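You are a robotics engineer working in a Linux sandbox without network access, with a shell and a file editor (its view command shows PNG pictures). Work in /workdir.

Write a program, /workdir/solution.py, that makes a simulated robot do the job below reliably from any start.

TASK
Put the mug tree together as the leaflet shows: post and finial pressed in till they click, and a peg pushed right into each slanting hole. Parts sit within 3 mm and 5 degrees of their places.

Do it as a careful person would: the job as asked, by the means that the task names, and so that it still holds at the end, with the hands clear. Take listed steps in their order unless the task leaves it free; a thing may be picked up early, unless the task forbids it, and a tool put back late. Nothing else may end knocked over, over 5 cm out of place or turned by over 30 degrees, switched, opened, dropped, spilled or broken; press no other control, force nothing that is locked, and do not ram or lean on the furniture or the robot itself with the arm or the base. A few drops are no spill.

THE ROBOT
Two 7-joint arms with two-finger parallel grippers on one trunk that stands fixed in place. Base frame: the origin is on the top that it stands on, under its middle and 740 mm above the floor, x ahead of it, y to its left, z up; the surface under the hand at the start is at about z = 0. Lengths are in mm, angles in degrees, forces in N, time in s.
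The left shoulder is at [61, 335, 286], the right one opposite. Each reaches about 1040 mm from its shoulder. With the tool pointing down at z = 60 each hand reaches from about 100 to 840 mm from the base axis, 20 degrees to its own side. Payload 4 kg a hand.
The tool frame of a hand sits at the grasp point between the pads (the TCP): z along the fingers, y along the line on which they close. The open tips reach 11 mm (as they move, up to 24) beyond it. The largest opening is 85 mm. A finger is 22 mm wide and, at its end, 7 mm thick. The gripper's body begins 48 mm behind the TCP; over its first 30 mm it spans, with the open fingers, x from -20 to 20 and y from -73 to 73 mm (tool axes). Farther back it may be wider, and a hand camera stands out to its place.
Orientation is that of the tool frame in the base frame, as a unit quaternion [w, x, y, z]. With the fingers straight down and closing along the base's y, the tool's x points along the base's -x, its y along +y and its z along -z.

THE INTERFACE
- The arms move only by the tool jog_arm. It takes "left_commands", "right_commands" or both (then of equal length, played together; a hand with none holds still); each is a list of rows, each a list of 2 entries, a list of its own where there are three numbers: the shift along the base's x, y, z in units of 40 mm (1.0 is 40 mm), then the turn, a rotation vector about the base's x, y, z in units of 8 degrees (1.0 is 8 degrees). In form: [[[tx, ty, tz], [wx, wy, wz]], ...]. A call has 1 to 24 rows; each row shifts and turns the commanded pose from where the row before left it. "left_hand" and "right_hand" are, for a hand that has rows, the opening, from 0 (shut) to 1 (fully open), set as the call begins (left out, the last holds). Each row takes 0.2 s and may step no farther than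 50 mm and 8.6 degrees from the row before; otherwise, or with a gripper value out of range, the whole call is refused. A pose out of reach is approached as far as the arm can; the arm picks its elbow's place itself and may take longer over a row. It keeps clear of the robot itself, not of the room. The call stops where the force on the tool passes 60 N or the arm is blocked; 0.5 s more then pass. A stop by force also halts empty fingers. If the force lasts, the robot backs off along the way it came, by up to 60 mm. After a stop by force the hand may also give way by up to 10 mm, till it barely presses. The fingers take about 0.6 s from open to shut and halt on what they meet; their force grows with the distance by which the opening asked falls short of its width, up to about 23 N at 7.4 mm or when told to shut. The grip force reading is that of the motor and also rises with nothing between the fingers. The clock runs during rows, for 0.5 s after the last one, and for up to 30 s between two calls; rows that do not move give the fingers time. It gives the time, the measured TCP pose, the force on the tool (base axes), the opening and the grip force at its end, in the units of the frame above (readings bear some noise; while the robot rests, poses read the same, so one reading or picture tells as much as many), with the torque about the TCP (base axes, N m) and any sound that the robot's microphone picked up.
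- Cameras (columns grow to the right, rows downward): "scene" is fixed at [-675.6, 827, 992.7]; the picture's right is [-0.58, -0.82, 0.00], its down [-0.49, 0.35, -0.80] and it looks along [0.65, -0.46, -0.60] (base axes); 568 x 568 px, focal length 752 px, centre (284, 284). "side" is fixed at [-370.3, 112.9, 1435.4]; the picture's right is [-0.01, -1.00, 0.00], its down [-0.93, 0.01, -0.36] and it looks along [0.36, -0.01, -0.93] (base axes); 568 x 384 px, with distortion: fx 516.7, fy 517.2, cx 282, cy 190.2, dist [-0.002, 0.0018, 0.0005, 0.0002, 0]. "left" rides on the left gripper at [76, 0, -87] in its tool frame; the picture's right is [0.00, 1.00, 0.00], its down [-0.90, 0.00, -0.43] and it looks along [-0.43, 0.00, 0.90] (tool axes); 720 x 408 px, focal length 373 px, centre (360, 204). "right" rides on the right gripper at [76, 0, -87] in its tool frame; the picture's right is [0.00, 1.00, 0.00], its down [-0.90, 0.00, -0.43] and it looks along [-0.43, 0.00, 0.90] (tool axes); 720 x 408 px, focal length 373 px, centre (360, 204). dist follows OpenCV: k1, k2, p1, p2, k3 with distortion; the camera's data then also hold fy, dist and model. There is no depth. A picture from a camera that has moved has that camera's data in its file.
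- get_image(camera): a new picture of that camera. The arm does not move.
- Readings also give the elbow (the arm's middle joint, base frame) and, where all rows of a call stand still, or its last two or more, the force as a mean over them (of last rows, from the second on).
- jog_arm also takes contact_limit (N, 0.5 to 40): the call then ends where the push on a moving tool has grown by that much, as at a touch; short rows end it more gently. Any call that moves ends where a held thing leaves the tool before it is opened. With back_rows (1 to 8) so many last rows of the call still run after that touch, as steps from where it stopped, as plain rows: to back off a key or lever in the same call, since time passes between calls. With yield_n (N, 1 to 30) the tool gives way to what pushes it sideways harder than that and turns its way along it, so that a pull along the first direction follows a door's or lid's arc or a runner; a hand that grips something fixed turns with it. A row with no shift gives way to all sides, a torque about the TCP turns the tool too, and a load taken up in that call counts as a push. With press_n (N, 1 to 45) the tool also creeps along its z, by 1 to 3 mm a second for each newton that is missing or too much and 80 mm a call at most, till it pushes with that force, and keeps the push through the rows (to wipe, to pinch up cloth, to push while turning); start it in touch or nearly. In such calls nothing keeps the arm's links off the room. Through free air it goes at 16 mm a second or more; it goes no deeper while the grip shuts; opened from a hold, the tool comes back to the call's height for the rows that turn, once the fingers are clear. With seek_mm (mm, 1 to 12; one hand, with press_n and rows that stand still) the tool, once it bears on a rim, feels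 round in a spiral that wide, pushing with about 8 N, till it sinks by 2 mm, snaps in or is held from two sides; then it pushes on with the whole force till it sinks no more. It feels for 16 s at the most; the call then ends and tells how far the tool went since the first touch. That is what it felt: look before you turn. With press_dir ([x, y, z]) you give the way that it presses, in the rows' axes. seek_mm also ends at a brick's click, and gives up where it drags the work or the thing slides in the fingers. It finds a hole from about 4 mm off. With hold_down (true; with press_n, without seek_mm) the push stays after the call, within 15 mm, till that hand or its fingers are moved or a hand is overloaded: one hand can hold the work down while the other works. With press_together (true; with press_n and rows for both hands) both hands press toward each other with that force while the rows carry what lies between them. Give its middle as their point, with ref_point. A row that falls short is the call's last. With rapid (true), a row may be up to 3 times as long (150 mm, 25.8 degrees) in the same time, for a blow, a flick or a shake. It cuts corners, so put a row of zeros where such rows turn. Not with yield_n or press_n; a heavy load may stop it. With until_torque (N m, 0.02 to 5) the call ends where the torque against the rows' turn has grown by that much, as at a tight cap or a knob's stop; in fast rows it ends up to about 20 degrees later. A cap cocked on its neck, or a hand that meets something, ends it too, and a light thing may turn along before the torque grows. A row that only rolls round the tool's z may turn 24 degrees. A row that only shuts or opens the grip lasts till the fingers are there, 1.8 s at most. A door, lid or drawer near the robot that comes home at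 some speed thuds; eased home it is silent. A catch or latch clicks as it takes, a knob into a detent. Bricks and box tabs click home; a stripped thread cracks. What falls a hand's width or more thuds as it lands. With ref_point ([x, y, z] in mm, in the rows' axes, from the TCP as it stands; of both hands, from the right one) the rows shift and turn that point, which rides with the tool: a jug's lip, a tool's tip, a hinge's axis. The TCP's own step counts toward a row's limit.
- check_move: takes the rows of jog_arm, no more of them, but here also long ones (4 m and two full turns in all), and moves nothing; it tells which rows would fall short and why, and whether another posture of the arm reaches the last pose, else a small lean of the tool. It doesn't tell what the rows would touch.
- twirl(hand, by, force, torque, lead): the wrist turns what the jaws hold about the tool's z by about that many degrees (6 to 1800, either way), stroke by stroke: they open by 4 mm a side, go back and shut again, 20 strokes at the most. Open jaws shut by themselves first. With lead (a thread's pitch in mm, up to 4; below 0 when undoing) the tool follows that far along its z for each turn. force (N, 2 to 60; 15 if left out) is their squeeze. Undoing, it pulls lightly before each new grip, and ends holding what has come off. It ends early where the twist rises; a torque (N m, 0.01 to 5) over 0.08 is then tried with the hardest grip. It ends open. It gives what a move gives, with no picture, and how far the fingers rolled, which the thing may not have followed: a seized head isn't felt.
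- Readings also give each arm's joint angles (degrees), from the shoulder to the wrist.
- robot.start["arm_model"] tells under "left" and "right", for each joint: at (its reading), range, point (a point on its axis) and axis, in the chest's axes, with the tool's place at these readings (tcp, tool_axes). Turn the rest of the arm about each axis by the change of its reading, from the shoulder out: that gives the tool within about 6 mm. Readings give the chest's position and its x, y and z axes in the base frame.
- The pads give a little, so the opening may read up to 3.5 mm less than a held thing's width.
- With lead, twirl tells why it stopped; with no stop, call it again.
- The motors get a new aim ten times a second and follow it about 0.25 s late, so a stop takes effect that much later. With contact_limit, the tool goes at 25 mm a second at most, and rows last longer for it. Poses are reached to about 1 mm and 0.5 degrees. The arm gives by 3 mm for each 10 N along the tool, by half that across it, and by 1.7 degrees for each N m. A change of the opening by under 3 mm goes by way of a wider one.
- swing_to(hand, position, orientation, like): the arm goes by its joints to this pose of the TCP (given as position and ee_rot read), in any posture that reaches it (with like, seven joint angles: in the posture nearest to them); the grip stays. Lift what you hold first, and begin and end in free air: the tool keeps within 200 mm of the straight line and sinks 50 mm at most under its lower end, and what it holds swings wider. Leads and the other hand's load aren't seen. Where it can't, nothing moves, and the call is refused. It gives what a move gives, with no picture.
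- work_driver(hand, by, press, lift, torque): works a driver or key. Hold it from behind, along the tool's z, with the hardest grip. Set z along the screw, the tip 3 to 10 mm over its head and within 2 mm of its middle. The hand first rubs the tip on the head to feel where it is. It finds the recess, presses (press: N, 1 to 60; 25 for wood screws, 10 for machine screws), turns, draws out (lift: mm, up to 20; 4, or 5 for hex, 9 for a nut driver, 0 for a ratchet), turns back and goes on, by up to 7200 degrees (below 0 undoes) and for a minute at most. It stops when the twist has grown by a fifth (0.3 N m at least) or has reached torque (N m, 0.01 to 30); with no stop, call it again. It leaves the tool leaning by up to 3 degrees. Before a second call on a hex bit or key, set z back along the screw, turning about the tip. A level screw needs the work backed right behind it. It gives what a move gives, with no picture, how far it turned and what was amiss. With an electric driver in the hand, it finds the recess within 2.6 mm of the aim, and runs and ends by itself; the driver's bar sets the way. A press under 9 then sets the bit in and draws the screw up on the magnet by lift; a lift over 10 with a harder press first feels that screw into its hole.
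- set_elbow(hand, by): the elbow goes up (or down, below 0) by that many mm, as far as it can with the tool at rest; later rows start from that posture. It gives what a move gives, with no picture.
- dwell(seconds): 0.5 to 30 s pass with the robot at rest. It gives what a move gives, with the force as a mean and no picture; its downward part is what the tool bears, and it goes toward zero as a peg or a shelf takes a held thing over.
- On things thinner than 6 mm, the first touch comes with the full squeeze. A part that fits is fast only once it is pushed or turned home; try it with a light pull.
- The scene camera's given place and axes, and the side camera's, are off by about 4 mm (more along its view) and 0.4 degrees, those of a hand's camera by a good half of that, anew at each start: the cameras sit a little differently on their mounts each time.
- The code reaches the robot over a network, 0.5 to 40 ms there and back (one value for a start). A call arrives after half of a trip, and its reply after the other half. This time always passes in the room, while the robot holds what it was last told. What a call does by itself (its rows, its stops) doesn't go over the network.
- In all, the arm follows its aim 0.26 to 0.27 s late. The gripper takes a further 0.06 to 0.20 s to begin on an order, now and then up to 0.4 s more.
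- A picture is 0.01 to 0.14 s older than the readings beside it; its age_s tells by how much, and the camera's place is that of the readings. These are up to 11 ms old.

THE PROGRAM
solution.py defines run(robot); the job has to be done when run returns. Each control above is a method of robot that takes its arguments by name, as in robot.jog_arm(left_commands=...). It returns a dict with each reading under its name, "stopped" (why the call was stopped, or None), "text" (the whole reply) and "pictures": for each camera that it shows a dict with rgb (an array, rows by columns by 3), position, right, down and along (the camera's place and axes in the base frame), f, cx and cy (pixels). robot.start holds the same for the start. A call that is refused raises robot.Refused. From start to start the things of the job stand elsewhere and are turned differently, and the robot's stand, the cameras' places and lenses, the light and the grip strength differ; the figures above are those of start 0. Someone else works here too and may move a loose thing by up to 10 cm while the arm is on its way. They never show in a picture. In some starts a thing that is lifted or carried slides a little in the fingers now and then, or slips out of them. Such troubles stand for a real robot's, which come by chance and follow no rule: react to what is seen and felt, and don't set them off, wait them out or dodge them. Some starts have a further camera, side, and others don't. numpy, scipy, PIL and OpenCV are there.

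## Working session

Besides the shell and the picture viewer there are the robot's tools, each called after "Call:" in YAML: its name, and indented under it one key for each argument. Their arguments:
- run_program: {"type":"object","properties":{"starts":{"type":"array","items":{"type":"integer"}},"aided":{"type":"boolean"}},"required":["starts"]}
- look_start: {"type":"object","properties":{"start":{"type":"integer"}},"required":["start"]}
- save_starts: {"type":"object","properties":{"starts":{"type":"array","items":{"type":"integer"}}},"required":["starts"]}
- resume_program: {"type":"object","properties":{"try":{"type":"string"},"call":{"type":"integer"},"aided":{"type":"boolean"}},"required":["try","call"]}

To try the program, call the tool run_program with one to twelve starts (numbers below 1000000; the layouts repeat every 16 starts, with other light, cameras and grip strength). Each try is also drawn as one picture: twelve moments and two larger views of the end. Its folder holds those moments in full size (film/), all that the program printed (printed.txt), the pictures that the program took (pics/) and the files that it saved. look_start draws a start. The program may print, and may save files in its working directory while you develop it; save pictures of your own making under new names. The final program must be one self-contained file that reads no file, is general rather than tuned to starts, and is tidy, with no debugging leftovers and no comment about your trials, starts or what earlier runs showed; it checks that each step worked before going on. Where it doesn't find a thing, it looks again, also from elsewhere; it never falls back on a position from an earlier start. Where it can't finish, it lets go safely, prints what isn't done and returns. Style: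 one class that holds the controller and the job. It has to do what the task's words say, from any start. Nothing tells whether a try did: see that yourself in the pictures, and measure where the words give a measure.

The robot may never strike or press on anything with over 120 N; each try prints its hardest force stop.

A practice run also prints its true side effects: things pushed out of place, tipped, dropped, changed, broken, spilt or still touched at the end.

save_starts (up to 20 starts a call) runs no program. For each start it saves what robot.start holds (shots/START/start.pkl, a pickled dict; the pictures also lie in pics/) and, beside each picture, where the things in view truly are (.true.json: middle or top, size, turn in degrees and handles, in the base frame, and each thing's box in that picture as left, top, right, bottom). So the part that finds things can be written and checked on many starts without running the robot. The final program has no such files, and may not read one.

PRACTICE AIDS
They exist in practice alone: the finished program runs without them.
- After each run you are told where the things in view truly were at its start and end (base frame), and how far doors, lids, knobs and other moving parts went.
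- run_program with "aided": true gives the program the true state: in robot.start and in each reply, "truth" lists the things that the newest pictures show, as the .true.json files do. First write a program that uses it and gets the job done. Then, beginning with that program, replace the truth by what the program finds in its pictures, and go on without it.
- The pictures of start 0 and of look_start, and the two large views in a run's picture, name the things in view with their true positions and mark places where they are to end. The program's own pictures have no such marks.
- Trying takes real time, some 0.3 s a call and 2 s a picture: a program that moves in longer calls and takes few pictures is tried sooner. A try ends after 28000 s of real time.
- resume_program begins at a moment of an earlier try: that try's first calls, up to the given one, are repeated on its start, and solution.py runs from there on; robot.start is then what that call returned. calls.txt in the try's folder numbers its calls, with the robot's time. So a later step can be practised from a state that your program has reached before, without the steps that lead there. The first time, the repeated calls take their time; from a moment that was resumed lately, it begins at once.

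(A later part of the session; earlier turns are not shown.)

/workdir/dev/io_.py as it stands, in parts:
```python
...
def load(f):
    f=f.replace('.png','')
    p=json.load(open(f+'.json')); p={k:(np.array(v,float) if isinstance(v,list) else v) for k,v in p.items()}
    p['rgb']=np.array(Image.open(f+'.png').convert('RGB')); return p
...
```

```bash
cd /workdir && cat dev/see.py dev/dbg.py dev/ex.py dev/off.py dev/io_.py dev/mont.py
```

```text
    # ---------------------------------------------------------------- pictures

    def view(self, hand, picture):
        """A hand camera's picture, sorted into colours; 'seen' marks where the robot doesn't hide the room."""
        axes = Rotation.from_matrix(np.column_stack([picture['right'], picture['down'], picture['along']]))
        view = dict(hand=hand, given=rigid(axes.as_matrix(), picture['position']), focal=picture['f'],
                    centre=np.array([picture['cx'], picture['cy']]) - 0.5, rgb=picture['rgb'].astype(np.float32))
        smooth = cv2.GaussianBlur(view['rgb'], (0, 0), 0.7) + 2
        tint = np.log(smooth[..., ::2] / smooth[..., 1:2])
        if hand not in self.table_tint:
            cells = np.stack(np.meshgrid(np.arange(0, 400, 5), np.arange(-500, 500, 5), [0]), -1).reshape(-1, 3)
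            cells = self.sample(np.dstack([tint, smooth[..., 1]]), self.project(view, cells))
            cells = cells[cells[:, 2] > 50, :2]
            blue = cells[:, 1] - cells[:, 0]
            self.table_tint[hand] = np.median(cells[blue > np.percentile(blue, 90) - 0.12], axis=0)
        red, blue = np.moveaxis(tint - self.table_tint[hand], 2, 0)
        warm, yellow = red - 0.18, -0.17 - blue
        depth, hue = np.hypot(warm, yellow), np.degrees(np.arctan2(warm, yellow))
        lit = ramp(smooth.max(2), 25, 45)
        view['table'] = ramp(np.hypot(red, blue), 0.14, 0.09) * lit
        view['paper'] = ramp(depth, 0.14, 0.09) * ramp(smooth[..., 1], 70, 100)
        view['cherry'] = ramp(depth, 0.25, 0.38) * ramp(abs(hue - 47), 12, 8) * lit
        view['oak'] = ramp(depth, 0.30, 0.38) * ramp(abs(hue - 31), 9, 5) * lit
        view['maple'] = ramp(abs(depth - 0.26), 0.16, 0.10) * ramp(abs(hue - 19), 15, 9) * lit
        seen = np.ones(lit.shape, np.float32)
        seen[(smooth.max(2) < 62) & (depth < 0.25)] = 0
        robot = np.vstack([self.balls['mast'], self.arm_balls(self.other(hand))] + [self.stand_balls(h) for h in HANDS])
        view['seen'], view['robot'] = seen, robot
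        return view

    def camera(self, view):
        return view['given'] @ self.mount[view['hand']]

    def project(self, view, points):
        local = carry(np.linalg.inv(self.camera(view)), points)
        return np.where(local[..., 2:] > 20, view['centre'] + view['focal'] * local[..., :2] / np.maximum(local[..., 2:], 20), -99)

    @staticmethod
    def sample(image, pixels):
        flat = np.asarray(pixels, np.float32).reshape(-1, 2)
        values = cv2.remap(image, np.resize(flat, (len(flat) // 1000 + 1, 1000, 2)), None, cv2.INTER_LINEAR)
        return values.reshape((-1,) + image.shape[2:])[:len(flat)].reshape(pixels.shape[:-1] + image.shape[2:])

    def edges(self, view, shape, frame, reach):
        """Points of the outline that the view should show, their normals and the pixels at which they were found."""
        edge, is_rim = outline(shape, carry(np.linalg.inv(frame), self.camera(view)[:3, 3]))
        points = carry(frame, edge[:, :3])
        pixels = self.project(view, points)
        normals = unit(self.project(view, points + 0.1 * edge[:, 3:] @ frame[:3, :3].T) - pixels)
        keep = np.unique(np.round(pixels / 3) @ (1, 5000), return_index=True)[1]
        keep = keep[self.sample(view['seen'], pixels[keep] - 2 * normals[keep]) > 0.5]
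        keep = keep[np.all(abs(pixels[keep] - view['centre']) < view['centre'] - 4, axis=1)]
        points, pixels, normals, is_rim = points[keep], pixels[keep], normals[keep], is_rim[keep]
        offsets = np.arange(-reach - 2, reach + 2.1, 0.5)
        lines = pixels[:, None] + offsets[:, None] * normals[:, None]
        colour = np.mean([self.sample(view['rgb'], lines + side * normals[:, None, ::-1] * (1, -1)) for side in (-0.8, 0, 0.8)], 0)
        wood, light = self.sample(view[shape['wood']], lines), colour.sum(2) + 10
        step = np.linalg.norm(colour[:, 2:] - colour[:, :-2], axis=2)
        darker = ramp(light[:, 8:] / light[:, :-8], 0.75, 0.55)
        other = np.where(is_rim[:, None], darker, np.maximum(darker, 1 - wood[:, 8:]))
        peak = (step[:, 3:-3] >= step[:, 2:-4]) & (step[:, 3:-3] >= step[:, 4:-2])
        score = np.minimum(step[:, 3:-3], 40) * peak * wood[:, :-8] * other * (1 - 0.3 * abs(offsets[4:-4]) / reach)
        best, rows = score.argmax(1), np.arange(len(points))
        before, at, after = (step[rows, best + k] for k in (2, 3, 4))
        offset = offsets[best + 4] + 0.25 * (after - before) / np.maximum(2 * at - before - after, 1e-3)
        return dict(points=points, normals=normals, at=pixels + offset[:, None] * normals, rim=is_rim,
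                    found=score[rows, best] > 4)

    def fit(self, views, bodies, reaches=(9, 6, 4, 2.5, 2), learn=False):
        """Fit outlines to the views. A body is a shape, its pose and how far (mm, degrees) that may be off.

        The cameras' mounts are fitted along. Gives the poses and the share of each outline that was found."""
        size, mounts = 12 + 7 * len(bodies), dict(self.mount)
        centred = [(frame @ rigid(at=shape['length'] / 2 * Z), rigid(at=-shape['length'] / 2 * Z)) for shape, frame, _ in bodies]
        prior = np.diag(np.concatenate([np.zeros(12)] + [np.append(doubt, 0.4) ** -2.0 for _, _, doubt in bodies]))
        prior[:12, :12] = np.linalg.inv(self.mount_doubt)
        state, frames = np.zeros(size), [frame for _, frame, _ in bodies]
        for reach in reaches:
            marks = [(k, view, self.edges(view, body[0], frames[k], reach), np.linalg.inv(frames[k]))
                     for k, body in enumerate(bodies) for view in views]
            for _ in range(3):
                normal, slope, tally = prior.copy(), prior @ state, np.zeros((len(bodies), 2))
                for k, view, mark, inverse in marks:
                    first, own, found = 6 * HANDS.index(view['hand']), 12 + 7 * k, mark['found']
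                    body = carry(inverse, mark['points'][found])
                    between = np.linalg.inv(self.camera(view)) @ frames[k]
                    local, normals = carry(between, body), mark['normals'][found]
                    plane = local[:, :2] / local[:, 2:]
                    miss = ((view['centre'] + view['focal'] * plane - mark['at'][found]) * normals).sum(1) + state[own + 6]
                    pull = np.column_stack([normals, -(plane * normals).sum(1)]) * view['focal'] / local[:, 2:]
                    turned_pull = pull @ between[:3, :3]
                    jac = np.zeros((len(miss), size))
                    jac[:, first:first + 6] = -np.hstack([pull, np.radians(np.cross(local, pull))])
                    jac[:, own:own + 3], jac[:, own + 6] = pull @ (np.linalg.inv(self.camera(view)) @ centred[k][0])[:3, :3], 1
                    jac[:, own + 3:own + 6] = np.radians(np.cross(body + centred[k][1][:3, 3], turned_pull))
                    weight = 4 * min(1, 25 / max(len(miss), 1)) / (1 + (miss / (0.3 * reach)) ** 2) ** 2
                    normal += jac.T @ (jac * weight[:, None])
                    slope += jac.T @ (miss * weight)
                    tally[k] += (abs(miss) < 1.2).sum(), len(found)
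                    mark['miss'] = miss
                state -= np.linalg.solve(normal, slope)
                self.mount = {hand: mounts[hand] @ nudge(state[6 * k:6 * k + 6]) for k, hand in enumerate(HANDS)}
                frames = [middle @ nudge(state[12 + 7 * k:18 + 7 * k]) @ back for k, (middle, back) in enumerate(centred)]
        shares = tally[:, 0] / np.maximum(tally[:, 1], 20)
        self.dbg = dict(marks=marks, state=state, tally=tally, mount=self.mount, sd=np.sqrt(np.diag(np.linalg.inv(normal))))
        if learn and shares.min() > 0.4:
            self.mount_doubt = np.linalg.inv(normal)[:12, :12] + np.diag(np.tile([0.2] * 3 + [0.04] * 3, 2) ** 2)
        else:
            self.mount = mounts
        return frames, shares

# ---- development helpers
import time, pickle
np.set_printoptions(precision=2, suppress=True, linewidth=200)
LOG=open('log.txt','w')
def log(*a): print(*a,file=LOG,flush=True)
def extra(r): return [l for l in r['text'].split('\n') if not l.startswith(('left_','right_','chest','time_s')) and 'joints allow' not in l]
def tr(r,n='m'): return [(t['name'][-4:],t['centre'],t['yaw'],t['tilt']) for t in r.get('truth',[]) if t['name'].startswith(('mug','maple')) and n in t['name']]
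class Dev(MugTree):
    ncall=0
    def call(s,c,**a):
        t=s.now.get('time_s',0); r=super().call(c,**a); s.ncall+=1
        h=a.get('hand') or ('left' if 'left_commands' in a else 'right')
        d=''
        if c=='swing_to': d=f"dq {s.joints(h)-a['like']}"
        log(s.ncall,c,h,{k:(np.round(v,2).tolist() if not isinstance(v,(str,bool)) else v) for k,v in a.items() if k not in('hand','position','orientation','like') and 'commands' not in k},f"t={r['time_s']}",r[h+'_position'],'F',r[h+'_force'],'o',r[h+'_opening'],'q',np.round(s.joints(h)).astype(int).tolist(),d,extra(r) or '')
        return r
    def pic(s,c):
        s.ncall+=1; log(s.ncall,'pic',c); return s.robot.get_image(camera=c)['pictures'][c]
    def true_world(s):
        s.solids['wall']=np.array([[0,1.,0,-545 if s.now['right_position'][1]>-400 else -1045]]); s.solids['front']=np.array([[-1.,0,0,-600]])
        for k,t in enumerate(s.robot.start['truth']):
            c=np.array(t['centre'])
            if t['name']=='leaflet':
                F=rigid(turn(Z,t['yaw']+90),c*[1,1,0]); F=F@rigid(at=(-96.5,0,0))
                s.solids[f'leaf{k}']=np.vstack([block(F,(0,-210,0),(193,210,265)),block(F@rigid(turn(Y,27)),(0,-210,0),(193,210,265))[3]])
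            if t['name']=='maple peg': s.balls[f'peg{k}']=rod(c*[1,1,0],c*[1,1,0]+[0,0,81],8)
            if t['name']=='mug tree post' and t['tilt']<20: s.balls['post']=rod(c-[0,0,100],c+[0,0,105],21)
def grasp(s_,phi,b): return rigid(turn(Z,phi)@turn(X,180)@turn(Y,-b),(0,0,s_))
def options(s,h,tr,own,skip=(),margin=6,partner=None):
    cl=np.flatnonzero(s.hand_room(h,tr,own,skip,partner).min(1)>margin)
    q,c=s.best_postures(h,tr[cl],own,partner); k=np.argmin(c); log('options',len(cl),np.isfinite(c).sum(),c[k])
    assert np.isfinite(c[k]); return cl[k],q[k]
def watch(s,h,c,azs,els,d):
    cand=[(az,e,up) for az in azs for e in els for up in (Z,-Z,Y,-Y)]
    k=s.reach_any(h,[s.viewpoint(h,np.array(c,float),bearing(a,e),d,up) for a,e,up in cand],np.array([e/10 for a,e,_ in cand]),12)
    log('view',None if k is None else cand[k]); s.call('dwell',seconds=0.5); s.pic(h)
import sys,glob,pickle,time,os,subprocess
sys.path.insert(0,'/workdir/dev'); sys.path.insert(0,'/workdir')
from io_ import load
from mont import mont
import numpy as np, cv2
np.set_printoptions(precision=2, suppress=True, linewidth=200)
def offline(start,*files):
    src=''.join(open('/workdir/dev/'+f+'.py').read() for f in ('head','shapes')+files)
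    g={}; exec(compile(src,'src','exec'),g)
    class R: pass
    R.start=pickle.load(open(f'/workdir/shots/{start}/start.pkl','rb')); R.Refused=KeyError
    return g,g['MugTree'](R)
from scipy.spatial.transform import Rotation
class Fake:
    """kinematic stand-in"""
    class Refused(Exception): pass
    def __init__(s,start):
        import json
        s.start=pickle.load(open(f'/workdir/shots/{start}/start.pkl','rb')); s.now=dict(s.start); s.m=None
        seen={}
        for f in glob.glob(f'/workdir/shots/{start}/pics/*.true.json'):
            for t in json.load(open(f))['things']: seen[t['name'],tuple(t['centre'])]=t
        s.start['truth']=list(seen.values()); s.nswing=0
    def put(s,h,q):
        T=s.m.forward(s.m.arms[h],np.array([q]))[0][0]; x,y,z,w=Rotation.from_matrix(T[:3,:3]).as_quat()
        s.now=dict(s.now); s.now.update({h+'_position':T[:3,3].round(1).tolist(),h+'_ee_rot':[w,x,y,z],h+'_joint angles':list(q),'text':'','stopped':None}); s.now['time_s']+=1; return s.now
    def swing_to(s,hand,position,orientation,like): s.nswing+=1; return s.put(hand,like)
    def dwell(s,seconds): return s.now
    def get_image(s,camera): return s.start
    def jog_arm(s,**k):
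        for h in('left','right'):
            if h+'_commands' in k:
                q=np.array(s.now[h+'_joint angles'],float)[None]; T=s.m.forward(s.m.arms[h],q)[0][0]
                for t,w in k[h+'_commands']:
                    T[:3,3]+=np.array(t)*40; T[:3,:3]=Rotation.from_rotvec(np.array(w)*8,degrees=True).as_matrix()@T[:3,:3]
                    q,_=s.m.converge(h,q,T,4)
                s.put(h,q[0])
                if h+'_hand' in k: s.now[h+'_opening']=85*k[h+'_hand']
        return s.now

def overlay(s,views,crop=None,k=2):
    """pictures with the last fit's marks"""
    out=[]
    for v in views:
        im=cv2.resize(v['rgb'].astype(np.uint8),None,fx=k,fy=k,interpolation=cv2.INTER_CUBIC); allp=[]
        keep=s.mount; s.mount=s.dbg['mount']
        for _,w,m,_ in s.dbg['marks']:
            if w is not v: continue
            p=s.project(v,m['points']); ok=np.zeros(len(p),bool); ok[m['found']]=abs(m['miss'])<1.2; allp.append(p)
            for q,o in zip(p,ok): cv2.circle(im,tuple(int(round(x)) for x in ((q+0.5)*k-0.5)*16),16,(0,255,0) if o else (255,0,0),-1,cv2.LINE_AA,4)
        s.mount=keep
        if crop and sum(map(len,allp)):
            c=(np.vstack(allp).min(0)+np.vstack(allp).max(0))/2*k; im=cv2.getRectSubPix(im,crop,tuple(c))
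        out.append(im)
    return out
import json, numpy as np, cv2
from PIL import Image
def load(f):
    f=f.replace('.png','')
    p=json.load(open(f+'.json')); p={k:(np.array(v,float) if isinstance(v,list) else v) for k,v in p.items()}
    p['rgb']=np.array(Image.open(f+'.png').convert('RGB')); return p
def proj(p,X):
    d=np.asarray(X,float)-p['position']; z=d@p['along']
    return np.stack([p['cx']+p['f']*(d@p['right'])/z,p['cy']+p.get('fy',p['f'])*(d@p['down'])/z],-1)
def ray(p,uv):
    uv=np.asarray(uv,float); d=p['along']+((uv[...,0:1]-p['cx'])/p['f'])*p['right']+((uv[...,1:2]-p['cy'])/p.get('fy',p['f']))*p['down']
    return d/np.linalg.norm(d,axis=-1,keepdims=True)
def onz(p,uv,z):
    d=ray(p,uv); return p['position']+d*((z-p['position'][2])/d[...,2:3])
def rect(p,O,U,V,ur,vr,k=4):
    u=np.arange(ur[0],ur[1],1/k); v=np.arange(vr[0],vr[1],1/k)
    X=np.asarray(O,float)+u[None,:,None]*np.asarray(U)+v[:,None,None]*np.asarray(V)
    uv=proj(p,X).astype(np.float32)-0.5
    return cv2.remap(p['rgb'],uv[...,0],uv[...,1],cv2.INTER_CUBIC)
import sys
from PIL import Image, ImageDraw
def mont(files,out,cols=2,scale=1.0,crop=None,rot=0):
    ims=[]
    for f in files:
        im=Image.open(f).convert('RGB') if isinstance(f,str) else Image.fromarray(f)
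        if crop: im=im.crop(crop)
        if rot: im=im.rotate(rot,expand=True)
        if scale!=1: im=im.resize((int(im.width*scale),int(im.height*scale)),Image.LANCZOS)
        if isinstance(f,str): ImageDraw.Draw(im).text((3,3),f.split('/')[-1],fill=(255,255,0))
        ims.append(im)
    w=max(i.width for i in ims);h=max(i.height for i in ims)
    M=Image.new('RGB',(w*cols,h*((len(ims)+cols-1)//cols)))
    for k,i in enumerate(ims): M.paste(i,(w*(k%cols),h*(k//cols)))
    M.save(out)
if __name__=='__main__':
    import argparse
    a=argparse.ArgumentParser(); a.add_argument('f',nargs='+'); a.add_argument('-o',default='v/m.png'); a.add_argument('-c',type=int,default=2); a.add_argument('-s',type=float,default=1); a.add_argument('--crop'); a.add_argument('-r',type=int,default=0)
    a=a.parse_args(); mont(a.f,a.o,a.c,a.s,tuple(map(int,a.crop.split(','))) if a.crop else None,a.r)
```

```bash
cd /workdir && cat dev/e4.py dev/e3.py dev/e5.py dev/feas.py t15.py; ls; ls runs; ls runs/009_start19 runs/009_start19/pics | head -40
```

```text
def run(robot):
    s=Dev.__new__(Dev); s.robot=robot; s.now=robot.start; s.heard=''
    A=40; u0=bearing(A,30); u=bearing(A,35); w=bearing(A+90); v=np.cross(u,w); M=np.array([u,w,v])
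    s.call('dwell',seconds=0.5); T0=s.tool('left')
    tip=T0[:3,3]-76*u0; mouth=np.array([174.7,16.8,151.5])+19*bearing(A)
    T0=rigid(turn(w,-5),mouth+8*u+0.4*w+0.3*v)@rigid(at=-tip)@T0; p0=T0[:3,3]
    def rep(n=''):
        s.pic('right'); r=s.call('dwell',seconds=0.5); print('d',n,M@(s.tool('left')[:3,3]-p0),'F',M@s.now['left_force'],s.heard,[x[1:] for x in tr(r) if x[1][2]>100],file=LOG)
    still=[[[0,0,0],[0,0,0]]]
    s.call('jog_arm',right_commands=still*5,press_n=12,hold_down=True)
    s.jog('left',T0,0.6); rep('start'); s.pic('left')
    s.rows('left',-21*u,step=2); rep('in')
    for k in range(10):
        s.rows('left',-1.5*u); rep('more')
        if s.now['left_force']@u>11: break
    for k in range(7): s.rows('left',1.5*u); rep('pull')
    s.rows('left',-9*u,step=2); rep('in')
    s.grip('left',34); rep('open'); s.rows('left',-40*s.tool('left')[:3,2],step=10); rep('away'); s.pic('left')
    s.call('dwell',seconds=5); rep('later')
    s.rows('right',(0,0,4)); s.rows('right',(0,0,0),(0,0,-90)); rep('turned')
def grasp(s_,phi,b): return rigid(turn(Z,phi)@turn(X,180)@turn(Y,-b),(0,0,s_))
def options(s,h,tr,own,skip=(),margin=6,partner=None):
    cl=np.flatnonzero(s.hand_room(h,tr,own,skip,partner).min(1)>margin)
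    q,c=s.best_postures(h,tr[cl],own,partner); k=np.argmin(c); log('options',len(cl),np.isfinite(c).sum(),c[k])
    assert np.isfinite(c[k]); return cl[k],q[k]
def run(robot):
    s=Dev(robot)
    robot.start['truth']=TRUTH; s.true_world(); s.balls.pop('post',None)
    foot=np.array([175,16.5,0]); s.balls['post']=rod(foot+[0,0,20],foot+[0,0,230],20)
    s.reach_any('right',[pose([300,-250,400],-Z,-X)])
    pegs=[n for n in s.balls if n.startswith('peg')]
    log({n:s.balls[n][0] for n in pegs})
    n='peg6'
    F=rigid(at=s.balls[n][0,:3]); b=30
    s.grip('left',34)
    G=np.array([grasp(76,p,b) for p in range(0,360,10)]); at=F@G
    tr_=np.stack([at@rigid(at=(0,0,-60)),at,shifted(at,(0,0,90))],1)
    k,q=options(s,'left',tr_,hand_balls(34),(n,)); s.swing('left',q); s.pic('left')
    s.jog('left',at[k],0.7,10); s.pic('left'); s.grip('left',0); s.pic('left'); del s.balls[n]
    s.jog('left',shifted(at[k],(0,0,30)),3,4); s.jog('left',tr_[k,2]); s.pic('left'); log(tr(s.now,'peg'))
    s.load['left']=carry(np.linalg.inv(G[k]),rod((0,0,5),(0,0,82),8))
    s.reach_any('left',[pose([270,130,380],bearing(-90,-e),Z) for e in (0,10,20,30)],np.arange(4.))
    c=carry(s.tool('left'),[20,0,35.])
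    for az in (-10,):
        k=s.reach_any('right',[s.viewpoint('right',c,bearing(az+a,e),d,up) for a in (0,-10) for e in (0,15,30) for d in (170,) for up in (Z,-Z,Y,-Y)],0,10)
        log('view',k); s.call('dwell',seconds=0.5); s.pic('right'); log(tr(s.now,'peg'))
    s.pic('left')
    s.reach_any('left',[pose([260,200,380],bearing(-90,-e),Z) for e in (20,30,45)])
    A=40; hs=np.array([pose(foot+[0,0,244],-Z,bearing(A+p)) for p in (-90,)]); tr_=np.stack([shifted(hs,(0,0,60)),hs],1)
    s.grip('right',55); k,q=options(s,'right',tr_,hand_balls(55),('post',)); s.swing('right',q); s.pic('right')
    s.jog('right',hs[k],0.7,10); s.grip('right',0); s.pic('right')
    S=pose(foot+[0,0,151]+19*bearing(A),bearing(A,30),Z)
    at=np.array([S@grasp(76,p,b) for p in range(0,360,10)]); u=bearing(A,30)
    tr_=np.stack([shifted(at,30*u),shifted(at,-14*u)],1)
    k,q=options(s,'left',tr_,hand_balls(25)); s.swing('left',q); s.jog('left',tr_[k,0],1.0)
    s.call('dwell',seconds=0.5); s.pic('left'); s.pic('right'); log(tr(s.now))
    s.jog('left',shifted(at[k],8*u),1.0,10); s.call('dwell',seconds=0.5); s.pic('left'); s.pic('right'); log(tr(s.now))
def run(robot):
    s=Dev(robot)
    robot.start['truth']=TRUTH; s.true_world(); s.balls.pop('post',None)
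    foot=np.array([175,16.5,0]); s.balls['post']=rod(foot+[0,0,20],foot+[0,0,230],20)
    F=rigid(at=(0,-144,0)); h='right'
    s.grip(h,50)
    B=[(p,b) for p in range(0,360,10) for b in (0,15,30)]
    G=np.array([grasp(44,p,b) for p,b in B]); at=F@G
    tr_=np.stack([at@rigid(at=(0,0,-60)),at,shifted(at,(0,0,90))],1)
    k,q=options(s,h,tr_,hand_balls(50),(),4); log(B[k]); s.swing(h,q); s.pic(h)
    s.jog(h,at[k],1,10); s.pic(h); s.grip(h,0)
    s.jog(h,tr_[k,2]); s.pic(h)
    s.load[h]=carry(np.linalg.inv(G[k]),[(0,0,8,8),(0,0,30,15)]); b=B[k][1]
    S=rigid(at=foot+[0,0,246]); at=np.array([S@grasp(44,p,b) for p in range(0,360,10)])
    tr_=np.stack([shifted(at,(0,0,35)),shifted(at,(0,0,-14))],1)
    k,q=options(s,h,tr_,hand_balls(30),('post',)); s.swing(h,q); s.jog(h,tr_[k,0],1.0); s.pic(h)
    watch(s,'left',foot+[0,0,290],(20,40),(0,10,20),170); log(tr(s.now))
    watch(s,'left',foot+[0,0,290],(90,110),(0,10,20),170); log(tr(s.now))
    s.jog(h,shifted(at[k],(0,0,5)),1.0,10); s.pic('left'); log(tr(s.now))
    for i in range(16):
        s.rows(h,(0,0,-1.5)); s.call('dwell',seconds=0.5); log('d',s.now[h+'_position'],s.now[h+'_force'],s.heard)
        if s.now[h+'_force'][2]>20: break
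    s.pic('left'); s.grip(h,50); s.jog(h,s.tool(h)@rigid(at=(0,0,-60))); s.pic('left'); s.pic(h); log(tr(s.now))
import sys; sys.path.insert(0,'dev')
from off import *
import json
def world(st,g,s):
    globals().update({k:v for k,v in g.items() if not k.startswith('__')})
    seen={}
    for f in glob.glob(f'/workdir/shots/{st}/pics/*.true.json'):
        for t in json.load(open(f))['things']: seen[t['name'],tuple(t['centre'])]=t
    T=list(seen.values())
    s.solids['wall']=np.array([[0,1.,0,-545 if st!=15 else -1045]]); s.solids['front']=np.array([[-1.,0,0,-600]])
    for k,t in enumerate(T):
        c=np.array(t['centre'])
        if t['name']=='leaflet':
            F=rigid(turn(Z,t['yaw']+90),c*[1,1,0]); F=F@rigid(at=(-96.5,0,0))
            s.solids[f'leaf{k}']=np.vstack([block(F,(0,-210,0),(193,210,265)),block(F@rigid(turn(Y,27)),(0,-210,0),(193,210,265))[3]])
        if t['name']=='maple peg': s.balls[f'peg{k}']=rod(c*[1,1,0]+[0,0,20],c*[1,1,0]+[0,0,81],8)
    return T
import sys; sys.path.insert(0,'dev')
from off import *
g,s=offline(0,'core','see'); globals().update({k:v for k,v in g.items() if not k.startswith('__')})
s.view('left',load('runs/011_start0/pics/067_left')); s.view('right',load('runs/011_start0/pics/056_right')); print(s.table_tint)
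fs=sorted(f for f in glob.glob('runs/007_start0/pics/*.png') if '000_' not in f)+['runs/011_start0/pics/'+f for f in('056_right','067_left','068_right')]
V=[s.view('left' if 'left' in f else 'right',load(f)) for f in fs]
t=time.time()
fr,sh=s.fit(V,[(drilled(TRUNK,HOLES,5),rigid(turn(Z,160),(175,16.5,0)),(3,3,.05,.05,.05,5))],learn=True)
print(time.time()-t,fr[0][:3,3],np.degrees(np.arctan2(fr[0][1,0],fr[0][0,0])),sh,s.dbg['state'],s.dbg['sd'])
mont(overlay(s,V,(400,816)),'v/m.png',6,0.75)
pickle.dump((s.mount,s.mount_doubt,s.table_tint),open('dev/cal0.pkl','wb'))
__pycache__
dev
fake_run.py
log.txt
mk.sh
pics
runs
shots
shots.pkl
solution.py
start0
t1.py
t10.py
t11.py
t12.py
t13.py
t14.py
t15.py
t16.py
t2.py
t3.py
t4.py
t5.py
t6.py
t7.py
t8.py
t9.py
v
002_start0
003_start9
004_start0
005_start0
006_start0
007_start0
008_start16
008_start31
009_start17
009_start18
009_start19
009_start21
009_start22
009_start25
009_start30
009_start47
010_start0
011_start0
012_start0
013_start0
014_start0
015_start0
016_start0
017_start0
018_start0
runs/009_start19:
calls.txt
film
film.png
log.txt
pics
printed.txt
shots.pkl
solution.py

runs/009_start19/pics:
000_left.json
000_left.png
000_right.json
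000_right.png
000_scene.json
000_scene.png
000_side.json
000_side.png
011_left.json
011_left.png
013_right.json
013_right.png
014_scene.json
014_scene.png
015_side.json
015_side.png
019_left.json
019_left.png
023_left.json
023_left.png
026_left.json
026_left.png
031_left.json
031_left.png
035_left.json
035_left.png
040_right.json
040_right.png
044_right.json
```

View /workdir/start0/pics/000_scene.png

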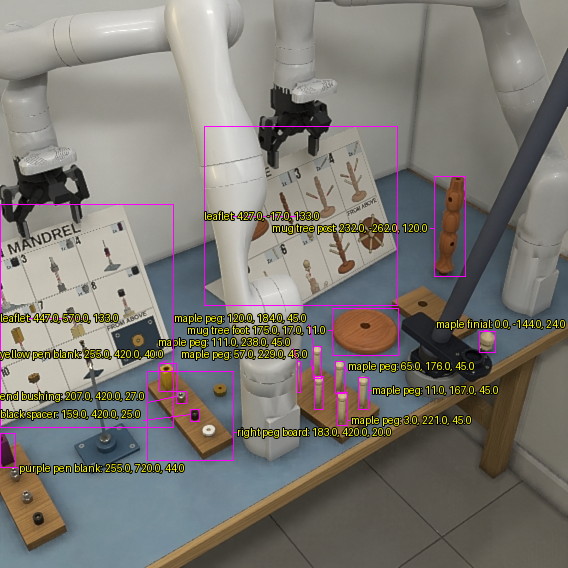

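```bash
cd /workdir && cat runs/009_start19/solution.py | sed -n '/^def run/,$p'; python3 dev/mont.py $(ls runs/009_start19/pics/*left.png runs/009_start19/pics/*right.png) -c 3 -s 0.75 -o v/m.png
```

```text
def run(robot):
    s=Dev(robot); shots=[]
    def shot(c,p=None):
        if p is None:
            if c in HANDS: s.call('dwell',seconds=0.5)
            p=s.pic(c)
        shots.append((c,p,{k:v for k,v in s.now.items() if k not in('pictures','arm_model')}))
    for c,p in robot.start['pictures'].items(): shot(c,p)
    foot=np.array([t for t in robot.start['truth'] if 'foot' in t['name']][0]['centre'])
    for h in HANDS: s.jog(h,shifted(s.tool(h),(0,0,max(10,400-s.tool(h)[2,3]))),10,45)
    b=np.vstack([s.arm_balls(h) for h in HANDS])
    s.solids['side wall']=np.array([[0,1.,0,min(-530,(b[:,1]-b[:,3]).min()-30)]]); s.solids['front wall']=np.array([[-1.,0,0,-600]])
    def overhead(h):
        y=300 if h=='left' else -300
        c=[pose([x,y,520],bearing(180,-e),-X) for x in (280,240) for e in (80,85,90)]+[pose([x,y,520],bearing(0,-e),X) for x in (200,240) for e in (75,85)]
        k=s.reach_any(h,c); log('overhead',h,k)
    for h in HANDS: overhead(h)
    for h in HANDS: shot(h)
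    shot('scene')
    if 'side' in robot.start['pictures']: shot('side')
    s.solids['side wall']=np.array([[0,1.,0,-545 if foot[1]>-300 else -1045]])
    for h in HANDS:
        if foot[1]<-300 and h=='left':
            s.reach_any('right',[pose([350,-700,450],-Z,bearing(a)) for a in range(0,360,45)])
        home=s.joints(h); done=[s.tool(h)]
        for i in range(5):
            c=[s.viewpoint(h,np.array([foot[0]+30,np.clip(foot[1],*(s.arms[h]['points'][0,1]+np.array([-500,500]))),0]),bearing(s.random.uniform(0,360),s.random.uniform(55,85)),s.random.uniform(440,500),bearing(s.random.uniform(0,360))) for _ in range(200)]
            c=[t for t in c if (carry(t,hand_balls(85))@[0,0,1,-1]).min()>290]
            pen=np.array([-min(50,min(np.linalg.norm(gap(t,d)[1]) for d in done))/40-min(30,min(np.degrees(np.arccos(t[:3,2]@d[:3,2])) for d in done))/40 for t in c])
            t=time.time(); k=s.reach_any(h,c,pen); log('view',h,k,time.time()-t)
            if k is not None: done.append(c[k]); shot(h)
        s.swing(h,home)
    pickle.dump(shots,open('shots.pkl','wb'))
```

View /workdir/v/m.png

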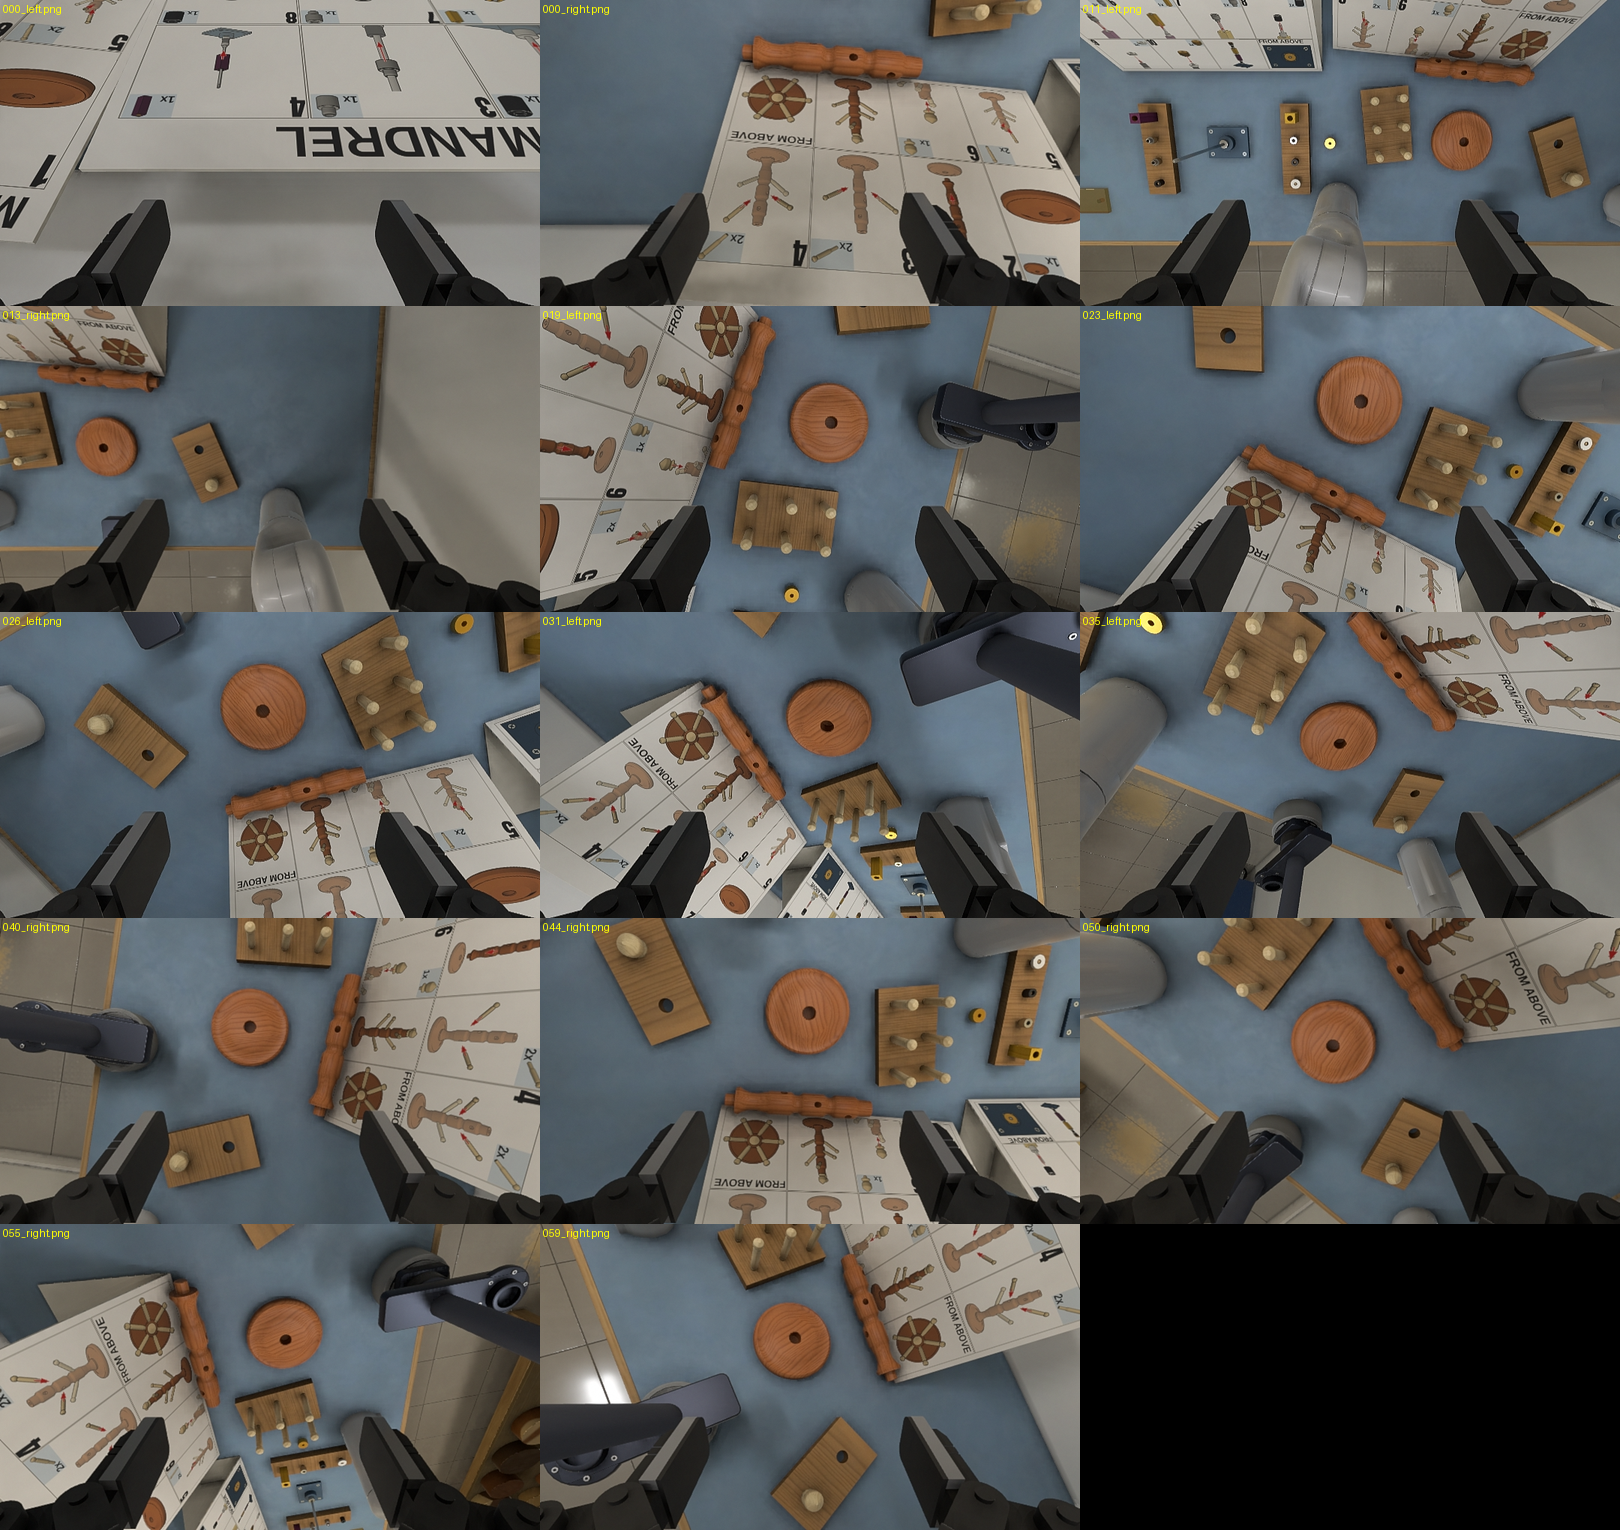

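```bash
cd /workdir && for r in 012 013 014 016 017 018; do echo == $r; sed -n '/^def run/,$p' runs/${r}_start0/solution.py | cut -c1-190 | tail -12; done; grep '^d' runs/018_start0/log.txt | cut -c1-170
```

```text
== 012
def run(robot):
    s=Dev.__new__(Dev); s.robot=robot; s.now=robot.start; s.heard=''
    A=40; u=bearing(A,30); w=bearing(A+90); v=np.cross(u,w); M=np.array([u,w,v])
    s.call('dwell',seconds=0.5); p0=s.tool('left')[:3,3]
    def rep():
        s.call('dwell',seconds=0.5); print('d',M@(s.tool('left')[:3,3]-p0),'F',M@s.now['left_force'],'FR',M@s.now['right_force'],s.heard,file=LOG)
    for k in range(14):
        s.rows('left',-2*u); rep()
        if s.now['left_force']@u>20: break
    s.pic('left'); s.pic('right'); log(tr(s.now))
    s.grip('left',34); s.rows('left',-40*s.tool('left')[:3,2],step=10); s.pic('left'); s.pic('right'); log(tr(s.now))
== 013
    def rep(n=''):
        s.call('dwell',seconds=0.5); print('d',n,M@(s.tool('left')[:3,3]-p0),'F',M@s.now['left_force'],'FR',s.now['right_force'],s.heard,s.now['left_opening'],file=LOG)
    def peg():
        s.pic('right'); r=s.call('dwell',seconds=0.5); log([x for x in tr(r) if x[1][2]>100])
    s.rows('right',(0,0,-3)); rep('hold')
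    for off in ((0,0),(1,0),(-1,0),(0,1),(0,-1),(2,0),(-2,0),(0,2),(0,-2),(3,0),(0,3),(0,-3),(-3,0)):
        s.jog('left',shifted(T0,off[0]*w+off[1]*v),0.6); rep(f'start {off}')
        s.rows('left',-27*u,step=2,contact_limit=3); rep('   end')
        if off==(0,0):
            for k in range(6): s.rows('left',-1.5*u); rep('    more')
            peg()
        s.rows('left',u*((p0-s.tool('left')[:3,3])@u),step=4); peg()
== 014
    still=[[[0,0,0],[0,0,0]]]
    s.call('jog_arm',right_commands=still*5,press_n=12,hold_down=True); rep('hold')
    for off,mode in (((0,0),0),((2.5,0),0),((-2.5,0),0),((0,-2.5),0),((0,2.5),0),((4,0),1),((0,-4),1),((-3,3),1)):
        s.jog('left',shifted(T0,off[0]*w+off[1]*v),0.8); rep(f'start {off}')
        if mode==0:
            s.rows('left',-29*u,step=2,contact_limit=6); rep('   end')
        else:
            s.call('jog_arm',left_commands=still*2,press_n=10,press_dir=(-u).tolist(),seek_mm=5); log('d',extra(s.now),s.now['time_s']); rep('   end')
        if off==(0,0):
            for k in range(5): s.rows('left',-2*u); rep('    more')
        peg()
        s.rows('left',u*((p0-s.tool('left')[:3,3])@u),step=4); peg()
== 016
    still=[[[0,0,0],[0,0,0]]]
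    s.call('jog_arm',right_commands=still*5,press_n=12,hold_down=True); rep('hold')
    for off in ((0.5,1),(2,1),(-1,1),(0.5,-0.5),(0.5,3),(-2,1),(3,1),(0.5,-1.5)):
        s.jog('left',shifted(T0,off[0]*w+off[1]*v),0.6); rep(f'start {off}')
        s.rows('left',-18*u,step=2,contact_limit=14); rep('   end '+str(bool(s.now['stopped'])))
        if off==(0.5,1):
            for k in range(12):
                s.rows('left',-1.5*u); rep('    more')
                if s.now['left_force']@u>12: break
            s.pic('left')
        peg()
        s.rows('left',u*((p0-s.tool('left')[:3,3])@u),step=4); peg()
== 017
    A=40; u=bearing(A,30); w=bearing(A+90); v=np.cross(u,w); M=np.array([u,w,v])
    s.call('dwell',seconds=0.5); T0=s.tool('left'); p0=T0[:3,3]
    def rep(n=''):
        s.pic('right'); r=s.call('dwell',seconds=0.5); print('d',n,M@(s.tool('left')[:3,3]-p0),'F',M@s.now['left_force'],s.heard,[x[1:] for x in tr(r) if x[1][2]>100],file=LOG)
    still=[[[0,0,0],[0,0,0]]]
    s.call('jog_arm',right_commands=still*5,press_n=12,hold_down=True); rep('hold')
    s.jog('left',shifted(T0,0.7*w+1.3*v),0.6)
    s.rows('left',-26.5*u,step=2); rep('in')
    for k in range(6): s.rows('left',2*v); rep('up')
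    s.rows('left',-2*u); rep('push')
    s.grip('left',34); rep('open'); s.rows('left',-40*s.tool('left')[:3,2],step=10); rep('away'); s.pic('left')
    s.call('dwell',seconds=5); rep('later')
== 018
    still=[[[0,0,0],[0,0,0]]]
    s.call('jog_arm',right_commands=still*5,press_n=12,hold_down=True)
    s.jog('left',T0,0.6); rep('start'); s.pic('left')
    s.rows('left',-21*u,step=2); rep('in')
    for k in range(10):
        s.rows('left',-1.5*u); rep('more')
        if s.now['left_force']@u>11: break
    for k in range(7): s.rows('left',1.5*u); rep('pull')
    s.rows('left',-9*u,step=2); rep('in')
    s.grip('left',34); rep('open'); s.rows('left',-40*s.tool('left')[:3,2],step=10); rep('away'); s.pic('left')
    s.call('dwell',seconds=5); rep('later')
    s.rows('right',(0,0,4)); s.rows('right',(0,0,0),(0,0,-90)); rep('turned')
d start [0.28 0.61 0.14] F [ 0.82 -0.16  0.04]  [([222.0, 57.0, 182.0], -159.0, 55), ([175.0, 16.0, 126.0], 160.0, 0)]
d in [-20.41   0.1    0.46] F [-0.74 -0.09 -0.7 ]  [([209.0, 46.0, 170.0], -159.0, 55), ([175.0, 16.0, 126.0], 160.0, 0)]
d more [-21.9    0.77   0.53] F [ 0.18 -1.75 -0.13]  [([208.0, 45.0, 169.0], -159.0, 55), ([175.0, 16.0, 126.0], 160.0, 0)]
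d more [-23.84   0.38  -0.06] F [-0.4  -0.94  1.26]  [([207.0, 44.0, 168.0], -159.0, 55), ([175.0, 16.0, 126.0], 160.0, 0)]
d more [-25.11   0.37  -0.27] F [-0.45 -0.18  0.07]  [([206.0, 44.0, 167.0], -160.0, 55), ([175.0, 16.0, 126.0], 160.0, 0)]
d more [-25.4    0.35  -0.19] F [3.8  0.16 0.88]  [([206.0, 43.0, 167.0], -160.0, 55), ([175.0, 16.0, 126.0], 160.0, 0)]
d more [-25.51   0.26   0.01] F [5.12 0.43 0.08]  [([206.0, 43.0, 167.0], -160.0, 55), ([175.0, 16.0, 126.0], 160.0, 0)]
d more [-25.93  -0.41  -0.07] F [ 7.96  0.44 -0.2 ]  [([206.0, 43.0, 167.0], -160.0, 55), ([175.0, 16.0, 126.0], 160.0, 0)]
d more [-26.11  -0.97  -0.42] F [11.2   0.46 -0.15]  [([206.0, 43.0, 167.0], -160.0, 55), ([174.0, 16.0, 126.0], 160.0, 0)]
d pull [-26.11  -0.97  -0.42] F [ 8.54  0.42 -0.49]  [([206.0, 43.0, 167.0], -160.0, 55), ([174.0, 16.0, 126.0], 160.0, 0)]
d pull [-26.03  -0.64   0.12] F [ 4.89 -0.32 -0.74]  [([206.0, 43.0, 167.0], -161.0, 55), ([175.0, 16.0, 126.0], 160.0, 0)]
d pull [-26.02  -0.7   -0.  ] F [ 3.18 -0.73 -0.76]  [([206.0, 43.0, 167.0], -161.0, 55), ([175.0, 16.0, 126.0], 160.0, 0)]
d pull [-25.81   0.27   0.7 ] F [ 0.88 -0.99 -0.25]  [([206.0, 43.0, 167.0], -161.0, 55), ([175.0, 16.0, 126.0], 160.0, 0)]
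d pull [-24.26   0.46   0.59] F [-0.31  0.23  0.58]  [([206.0, 44.0, 168.0], -161.0, 55), ([175.0, 16.0, 126.0], 160.0, 0)]
d pull [-22.89   0.83   0.86] F [ 0.19 -0.19 -0.13]  [([207.0, 45.0, 169.0], -161.0, 55), ([175.0, 17.0, 126.0], 160.0, 0)]
d pull [-21.21   0.81   0.78] F [ 0.64 -0.81  0.04]  [([208.0, 46.0, 170.0], -161.0, 55), ([175.0, 17.0, 126.0], 160.0, 0)]
d in [-25.91   0.16   0.04] F [ 9.1  -0.18 -0.39]  [([206.0, 43.0, 167.0], -161.0, 55), ([175.0, 16.0, 126.0], 160.0, 0)]
d open [-25.69   0.3    0.38] F [-0.07  1.   -0.2 ]  [([207.0, 46.0, 164.0], -170.0, 60), ([175.0, 17.0, 126.0], 160.0, 0)]
d away [ 4.67 -8.95 17.21] F [ 0.29 -0.08  0.53]  [([207.0, 46.0, 164.0], -170.0, 60), ([175.0, 17.0, 126.0], 160.0, 0)]
d later [ 4.73 -8.95 17.29] F [-0.55  0.4  -0.23]  [([207.0, 46.0, 164.0], -170.0, 60), ([175.0, 17.0, 126.0], 160.0, 0)]
d turned [ 4.98 -9.22 17.36] F [0.62 0.18 0.17]  [([215.0, -3.0, 164.0], 121.0, 61), ([177.0, 17.0, 126.0], 89.0, 0)]
```

```bash
cd /workdir && cat t16.py; python3 - <<'E'
import json
d=json.load(open('shots/0/pics/000_scene.true.json'))
print({k:v for k,v in d.items() if k!='things'})
for t in d['things']:
    if 'mug' in t['name'] or 'maple' in t['name']: print(t)
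E
```

```text
exec(open('t15.py').read().split("mont(")[0])
from scipy.optimize import least_squares
def rays(s,marks,rim):
    out=[]
    for k,v,m,_ in marks:
        sel=m['found']&(m['rim']==rim); d=np.column_stack([(m['at'][sel]-v['centre'])/v['focal'],np.ones(sel.sum())])
        z=carry(np.linalg.inv(s.camera(v)),m['points'][sel])[:,2]; out.append((v,d,z))
    return out
def sd2(prof,P):
    a,b=prof[:-1],prof[1:]; q=P[...,None,:]; t=np.clip(((q-a)*(b-a)).sum(-1)/((b-a)**2).sum(-1),0,1)
    d=np.linalg.norm(q-a-t[...,None]*(b-a),axis=-1).min(-1)
    return np.where(P[...,1]<np.interp(P[...,0],prof[:,0],prof[:,1],-1,-1),-d,d)
R=rays(s,s.dbg['marks'],False); H=rays(s,s.dbg['marks'],True)
names='f1s f2s f2r f3r w0s b1a b1b w1a w1b b2a b2b w2a w2b b3a b3b ns nr tr wr br w0r h0 h1 h2 hr sl yaw x y dil'.split()
p0=np.array([13,18,63,55,50,71,108,116,119,126,163,171,174,181,218,225,14.5,13.3,14.3,19,13.5,96,151,206,5,30,160,174.6,16.8,0.])
def res(p):
    d=dict(zip(names,p)); G=type('G',(),d)
    prof=np.array([(0,0),(0,62),(3,66),(G.f1s,66),(G.f2s,G.f2r),(22,G.f3r),(22.01,22),(27,22),(G.w0s,G.w0r),(G.b1a,G.br),(G.b1b,G.br),(G.w1a,G.wr),(G.w1b,G.wr),(G.b2a,G.br),(G.b2b,G.br),(G.w2a,G.wr),(G.w2b,G.wr),(G.b3a,G.br),(G.b3b,G.br),(G.ns,G.nr),(246,G.tr),(246.001,0)])
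    out=[]
    def cam(v):
        k=HANDS.index(v['hand']); return np.linalg.inv(rigid(turn(Z,G.yaw),(G.x,G.y,0)))@s.camera(v)@nudge(p[len(names)+6*k:len(names)+6*k+6])
    for v,d,z in R:
        P=carry(cam(v),d[:,None]*(z[:,None]+np.linspace(-4,4,9))[...,None])
        out.append(sd2(prof,np.stack([P[...,2],np.hypot(P[...,0],P[...,1])],-1)).min(1)*v['focal']/z-G.dil)
    for v,d,z in H:
        C=cam(v); D=d@C[:3,:3].T; o=C[:3,3]; P=o+D*z[:,None]; top=P[:,2]>240
        a=(D[:,:2]**2).sum(1); b=D[:,:2]@o[:2]; t=(-b-np.sqrt(np.maximum(b*b-a*(o[:2]@o[:2]-G.br**2),0)))/a; Q=o+D*t[:,None]
        dist=np.min([np.linalg.norm(np.cross(Q-(G.br*bearing(A)+h*Z),bearing(A,G.sl)),axis=1)+1000*(Q@bearing(A)<0) for l,h in enumerate((G.h0,G.h1,G.h2)) for A in (60*l,60*l+180)],0)
        out.append(((dist-G.hr)*v['focal']/z+G.dil)[~top])
    return np.concatenate(out+[(p[:len(names)]-p0)/5,p[len(names):]/5])
r=least_squares(res,np.append(p0,np.zeros(12)),loss='cauchy',f_scale=0.4,diff_step=None,x_scale=1,max_nfev=25)
print({n:round(float(v),2) for n,v in zip(names,r.x)},r.x[len(names):]+s.dbg['state'][:12],np.median(abs(r.fun)))
{'time_s': 0.0}
{'name': 'mug tree foot', 'centre': [175.0, 17.0, 11.0], 'size': [132.0, 132.0, 22.0], 'yaw': 95.0, 'tilt': 0, 'foot_top_z': [0.0, 22.0], 'box': [332, 308, 398, 355]}
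{'name': 'maple peg', 'centre': [3.0, 221.0, 45.0], 'size': [16.0, 16.0, 89.0], 'yaw': -81.0, 'tilt': 0, 'foot_top_z': [0.0, 89.0], 'box': [337, 392, 347, 425]}
{'name': 'maple peg', 'centre': [11.0, 167.0, 45.0], 'size': [16.0, 16.0, 89.0], 'yaw': -81.0, 'tilt': 0, 'foot_top_z': [0.0, 89.0], 'box': [358, 377, 368, 409]}
{'name': 'maple peg', 'centre': [57.0, 229.0, 45.0], 'size': [16.0, 16.0, 89.0], 'yaw': -81.0, 'tilt': 0, 'foot_top_z': [0.0, 89.0], 'box': [314, 376, 323, 409]}
{'name': 'maple peg', 'centre': [65.0, 176.0, 45.0], 'size': [16.0, 16.0, 89.0], 'yaw': -81.0, 'tilt': 0, 'foot_top_z': [0.0, 89.0], 'box': [335, 361, 344, 393]}
{'name': 'maple peg', 'centre': [111.0, 238.0, 45.0], 'size': [16.0, 16.0, 89.0], 'yaw': -81.0, 'tilt': 0, 'foot_top_z': [0.0, 89.0], 'box': [297, 361, 300, 392]}
{'name': 'maple peg', 'centre': [120.0, 184.0, 45.0], 'size': [16.0, 16.0, 89.0], 'yaw': -81.0, 'tilt': 0, 'foot_top_z': [0.0, 89.0], 'box': [313, 346, 321, 378]}
{'name': 'mug tree post', 'centre': [232.0, -262.0, 120.0], 'size': [44.0, 44.0, 240.0], 'yaw': 161.0, 'tilt': 0, 'foot_top_z': [0.0, 240.0], 'box': [434, 176, 465, 276]}
{'name': 'maple finial', 'centre': [0.0, -144.0, 24.0], 'size': [28.0, 28.0, 47.0], 'yaw': -46.0, 'tilt': 0, 'foot_top_z': [0.0, 47.0], 'box': [479, 331, 495, 352]}
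```

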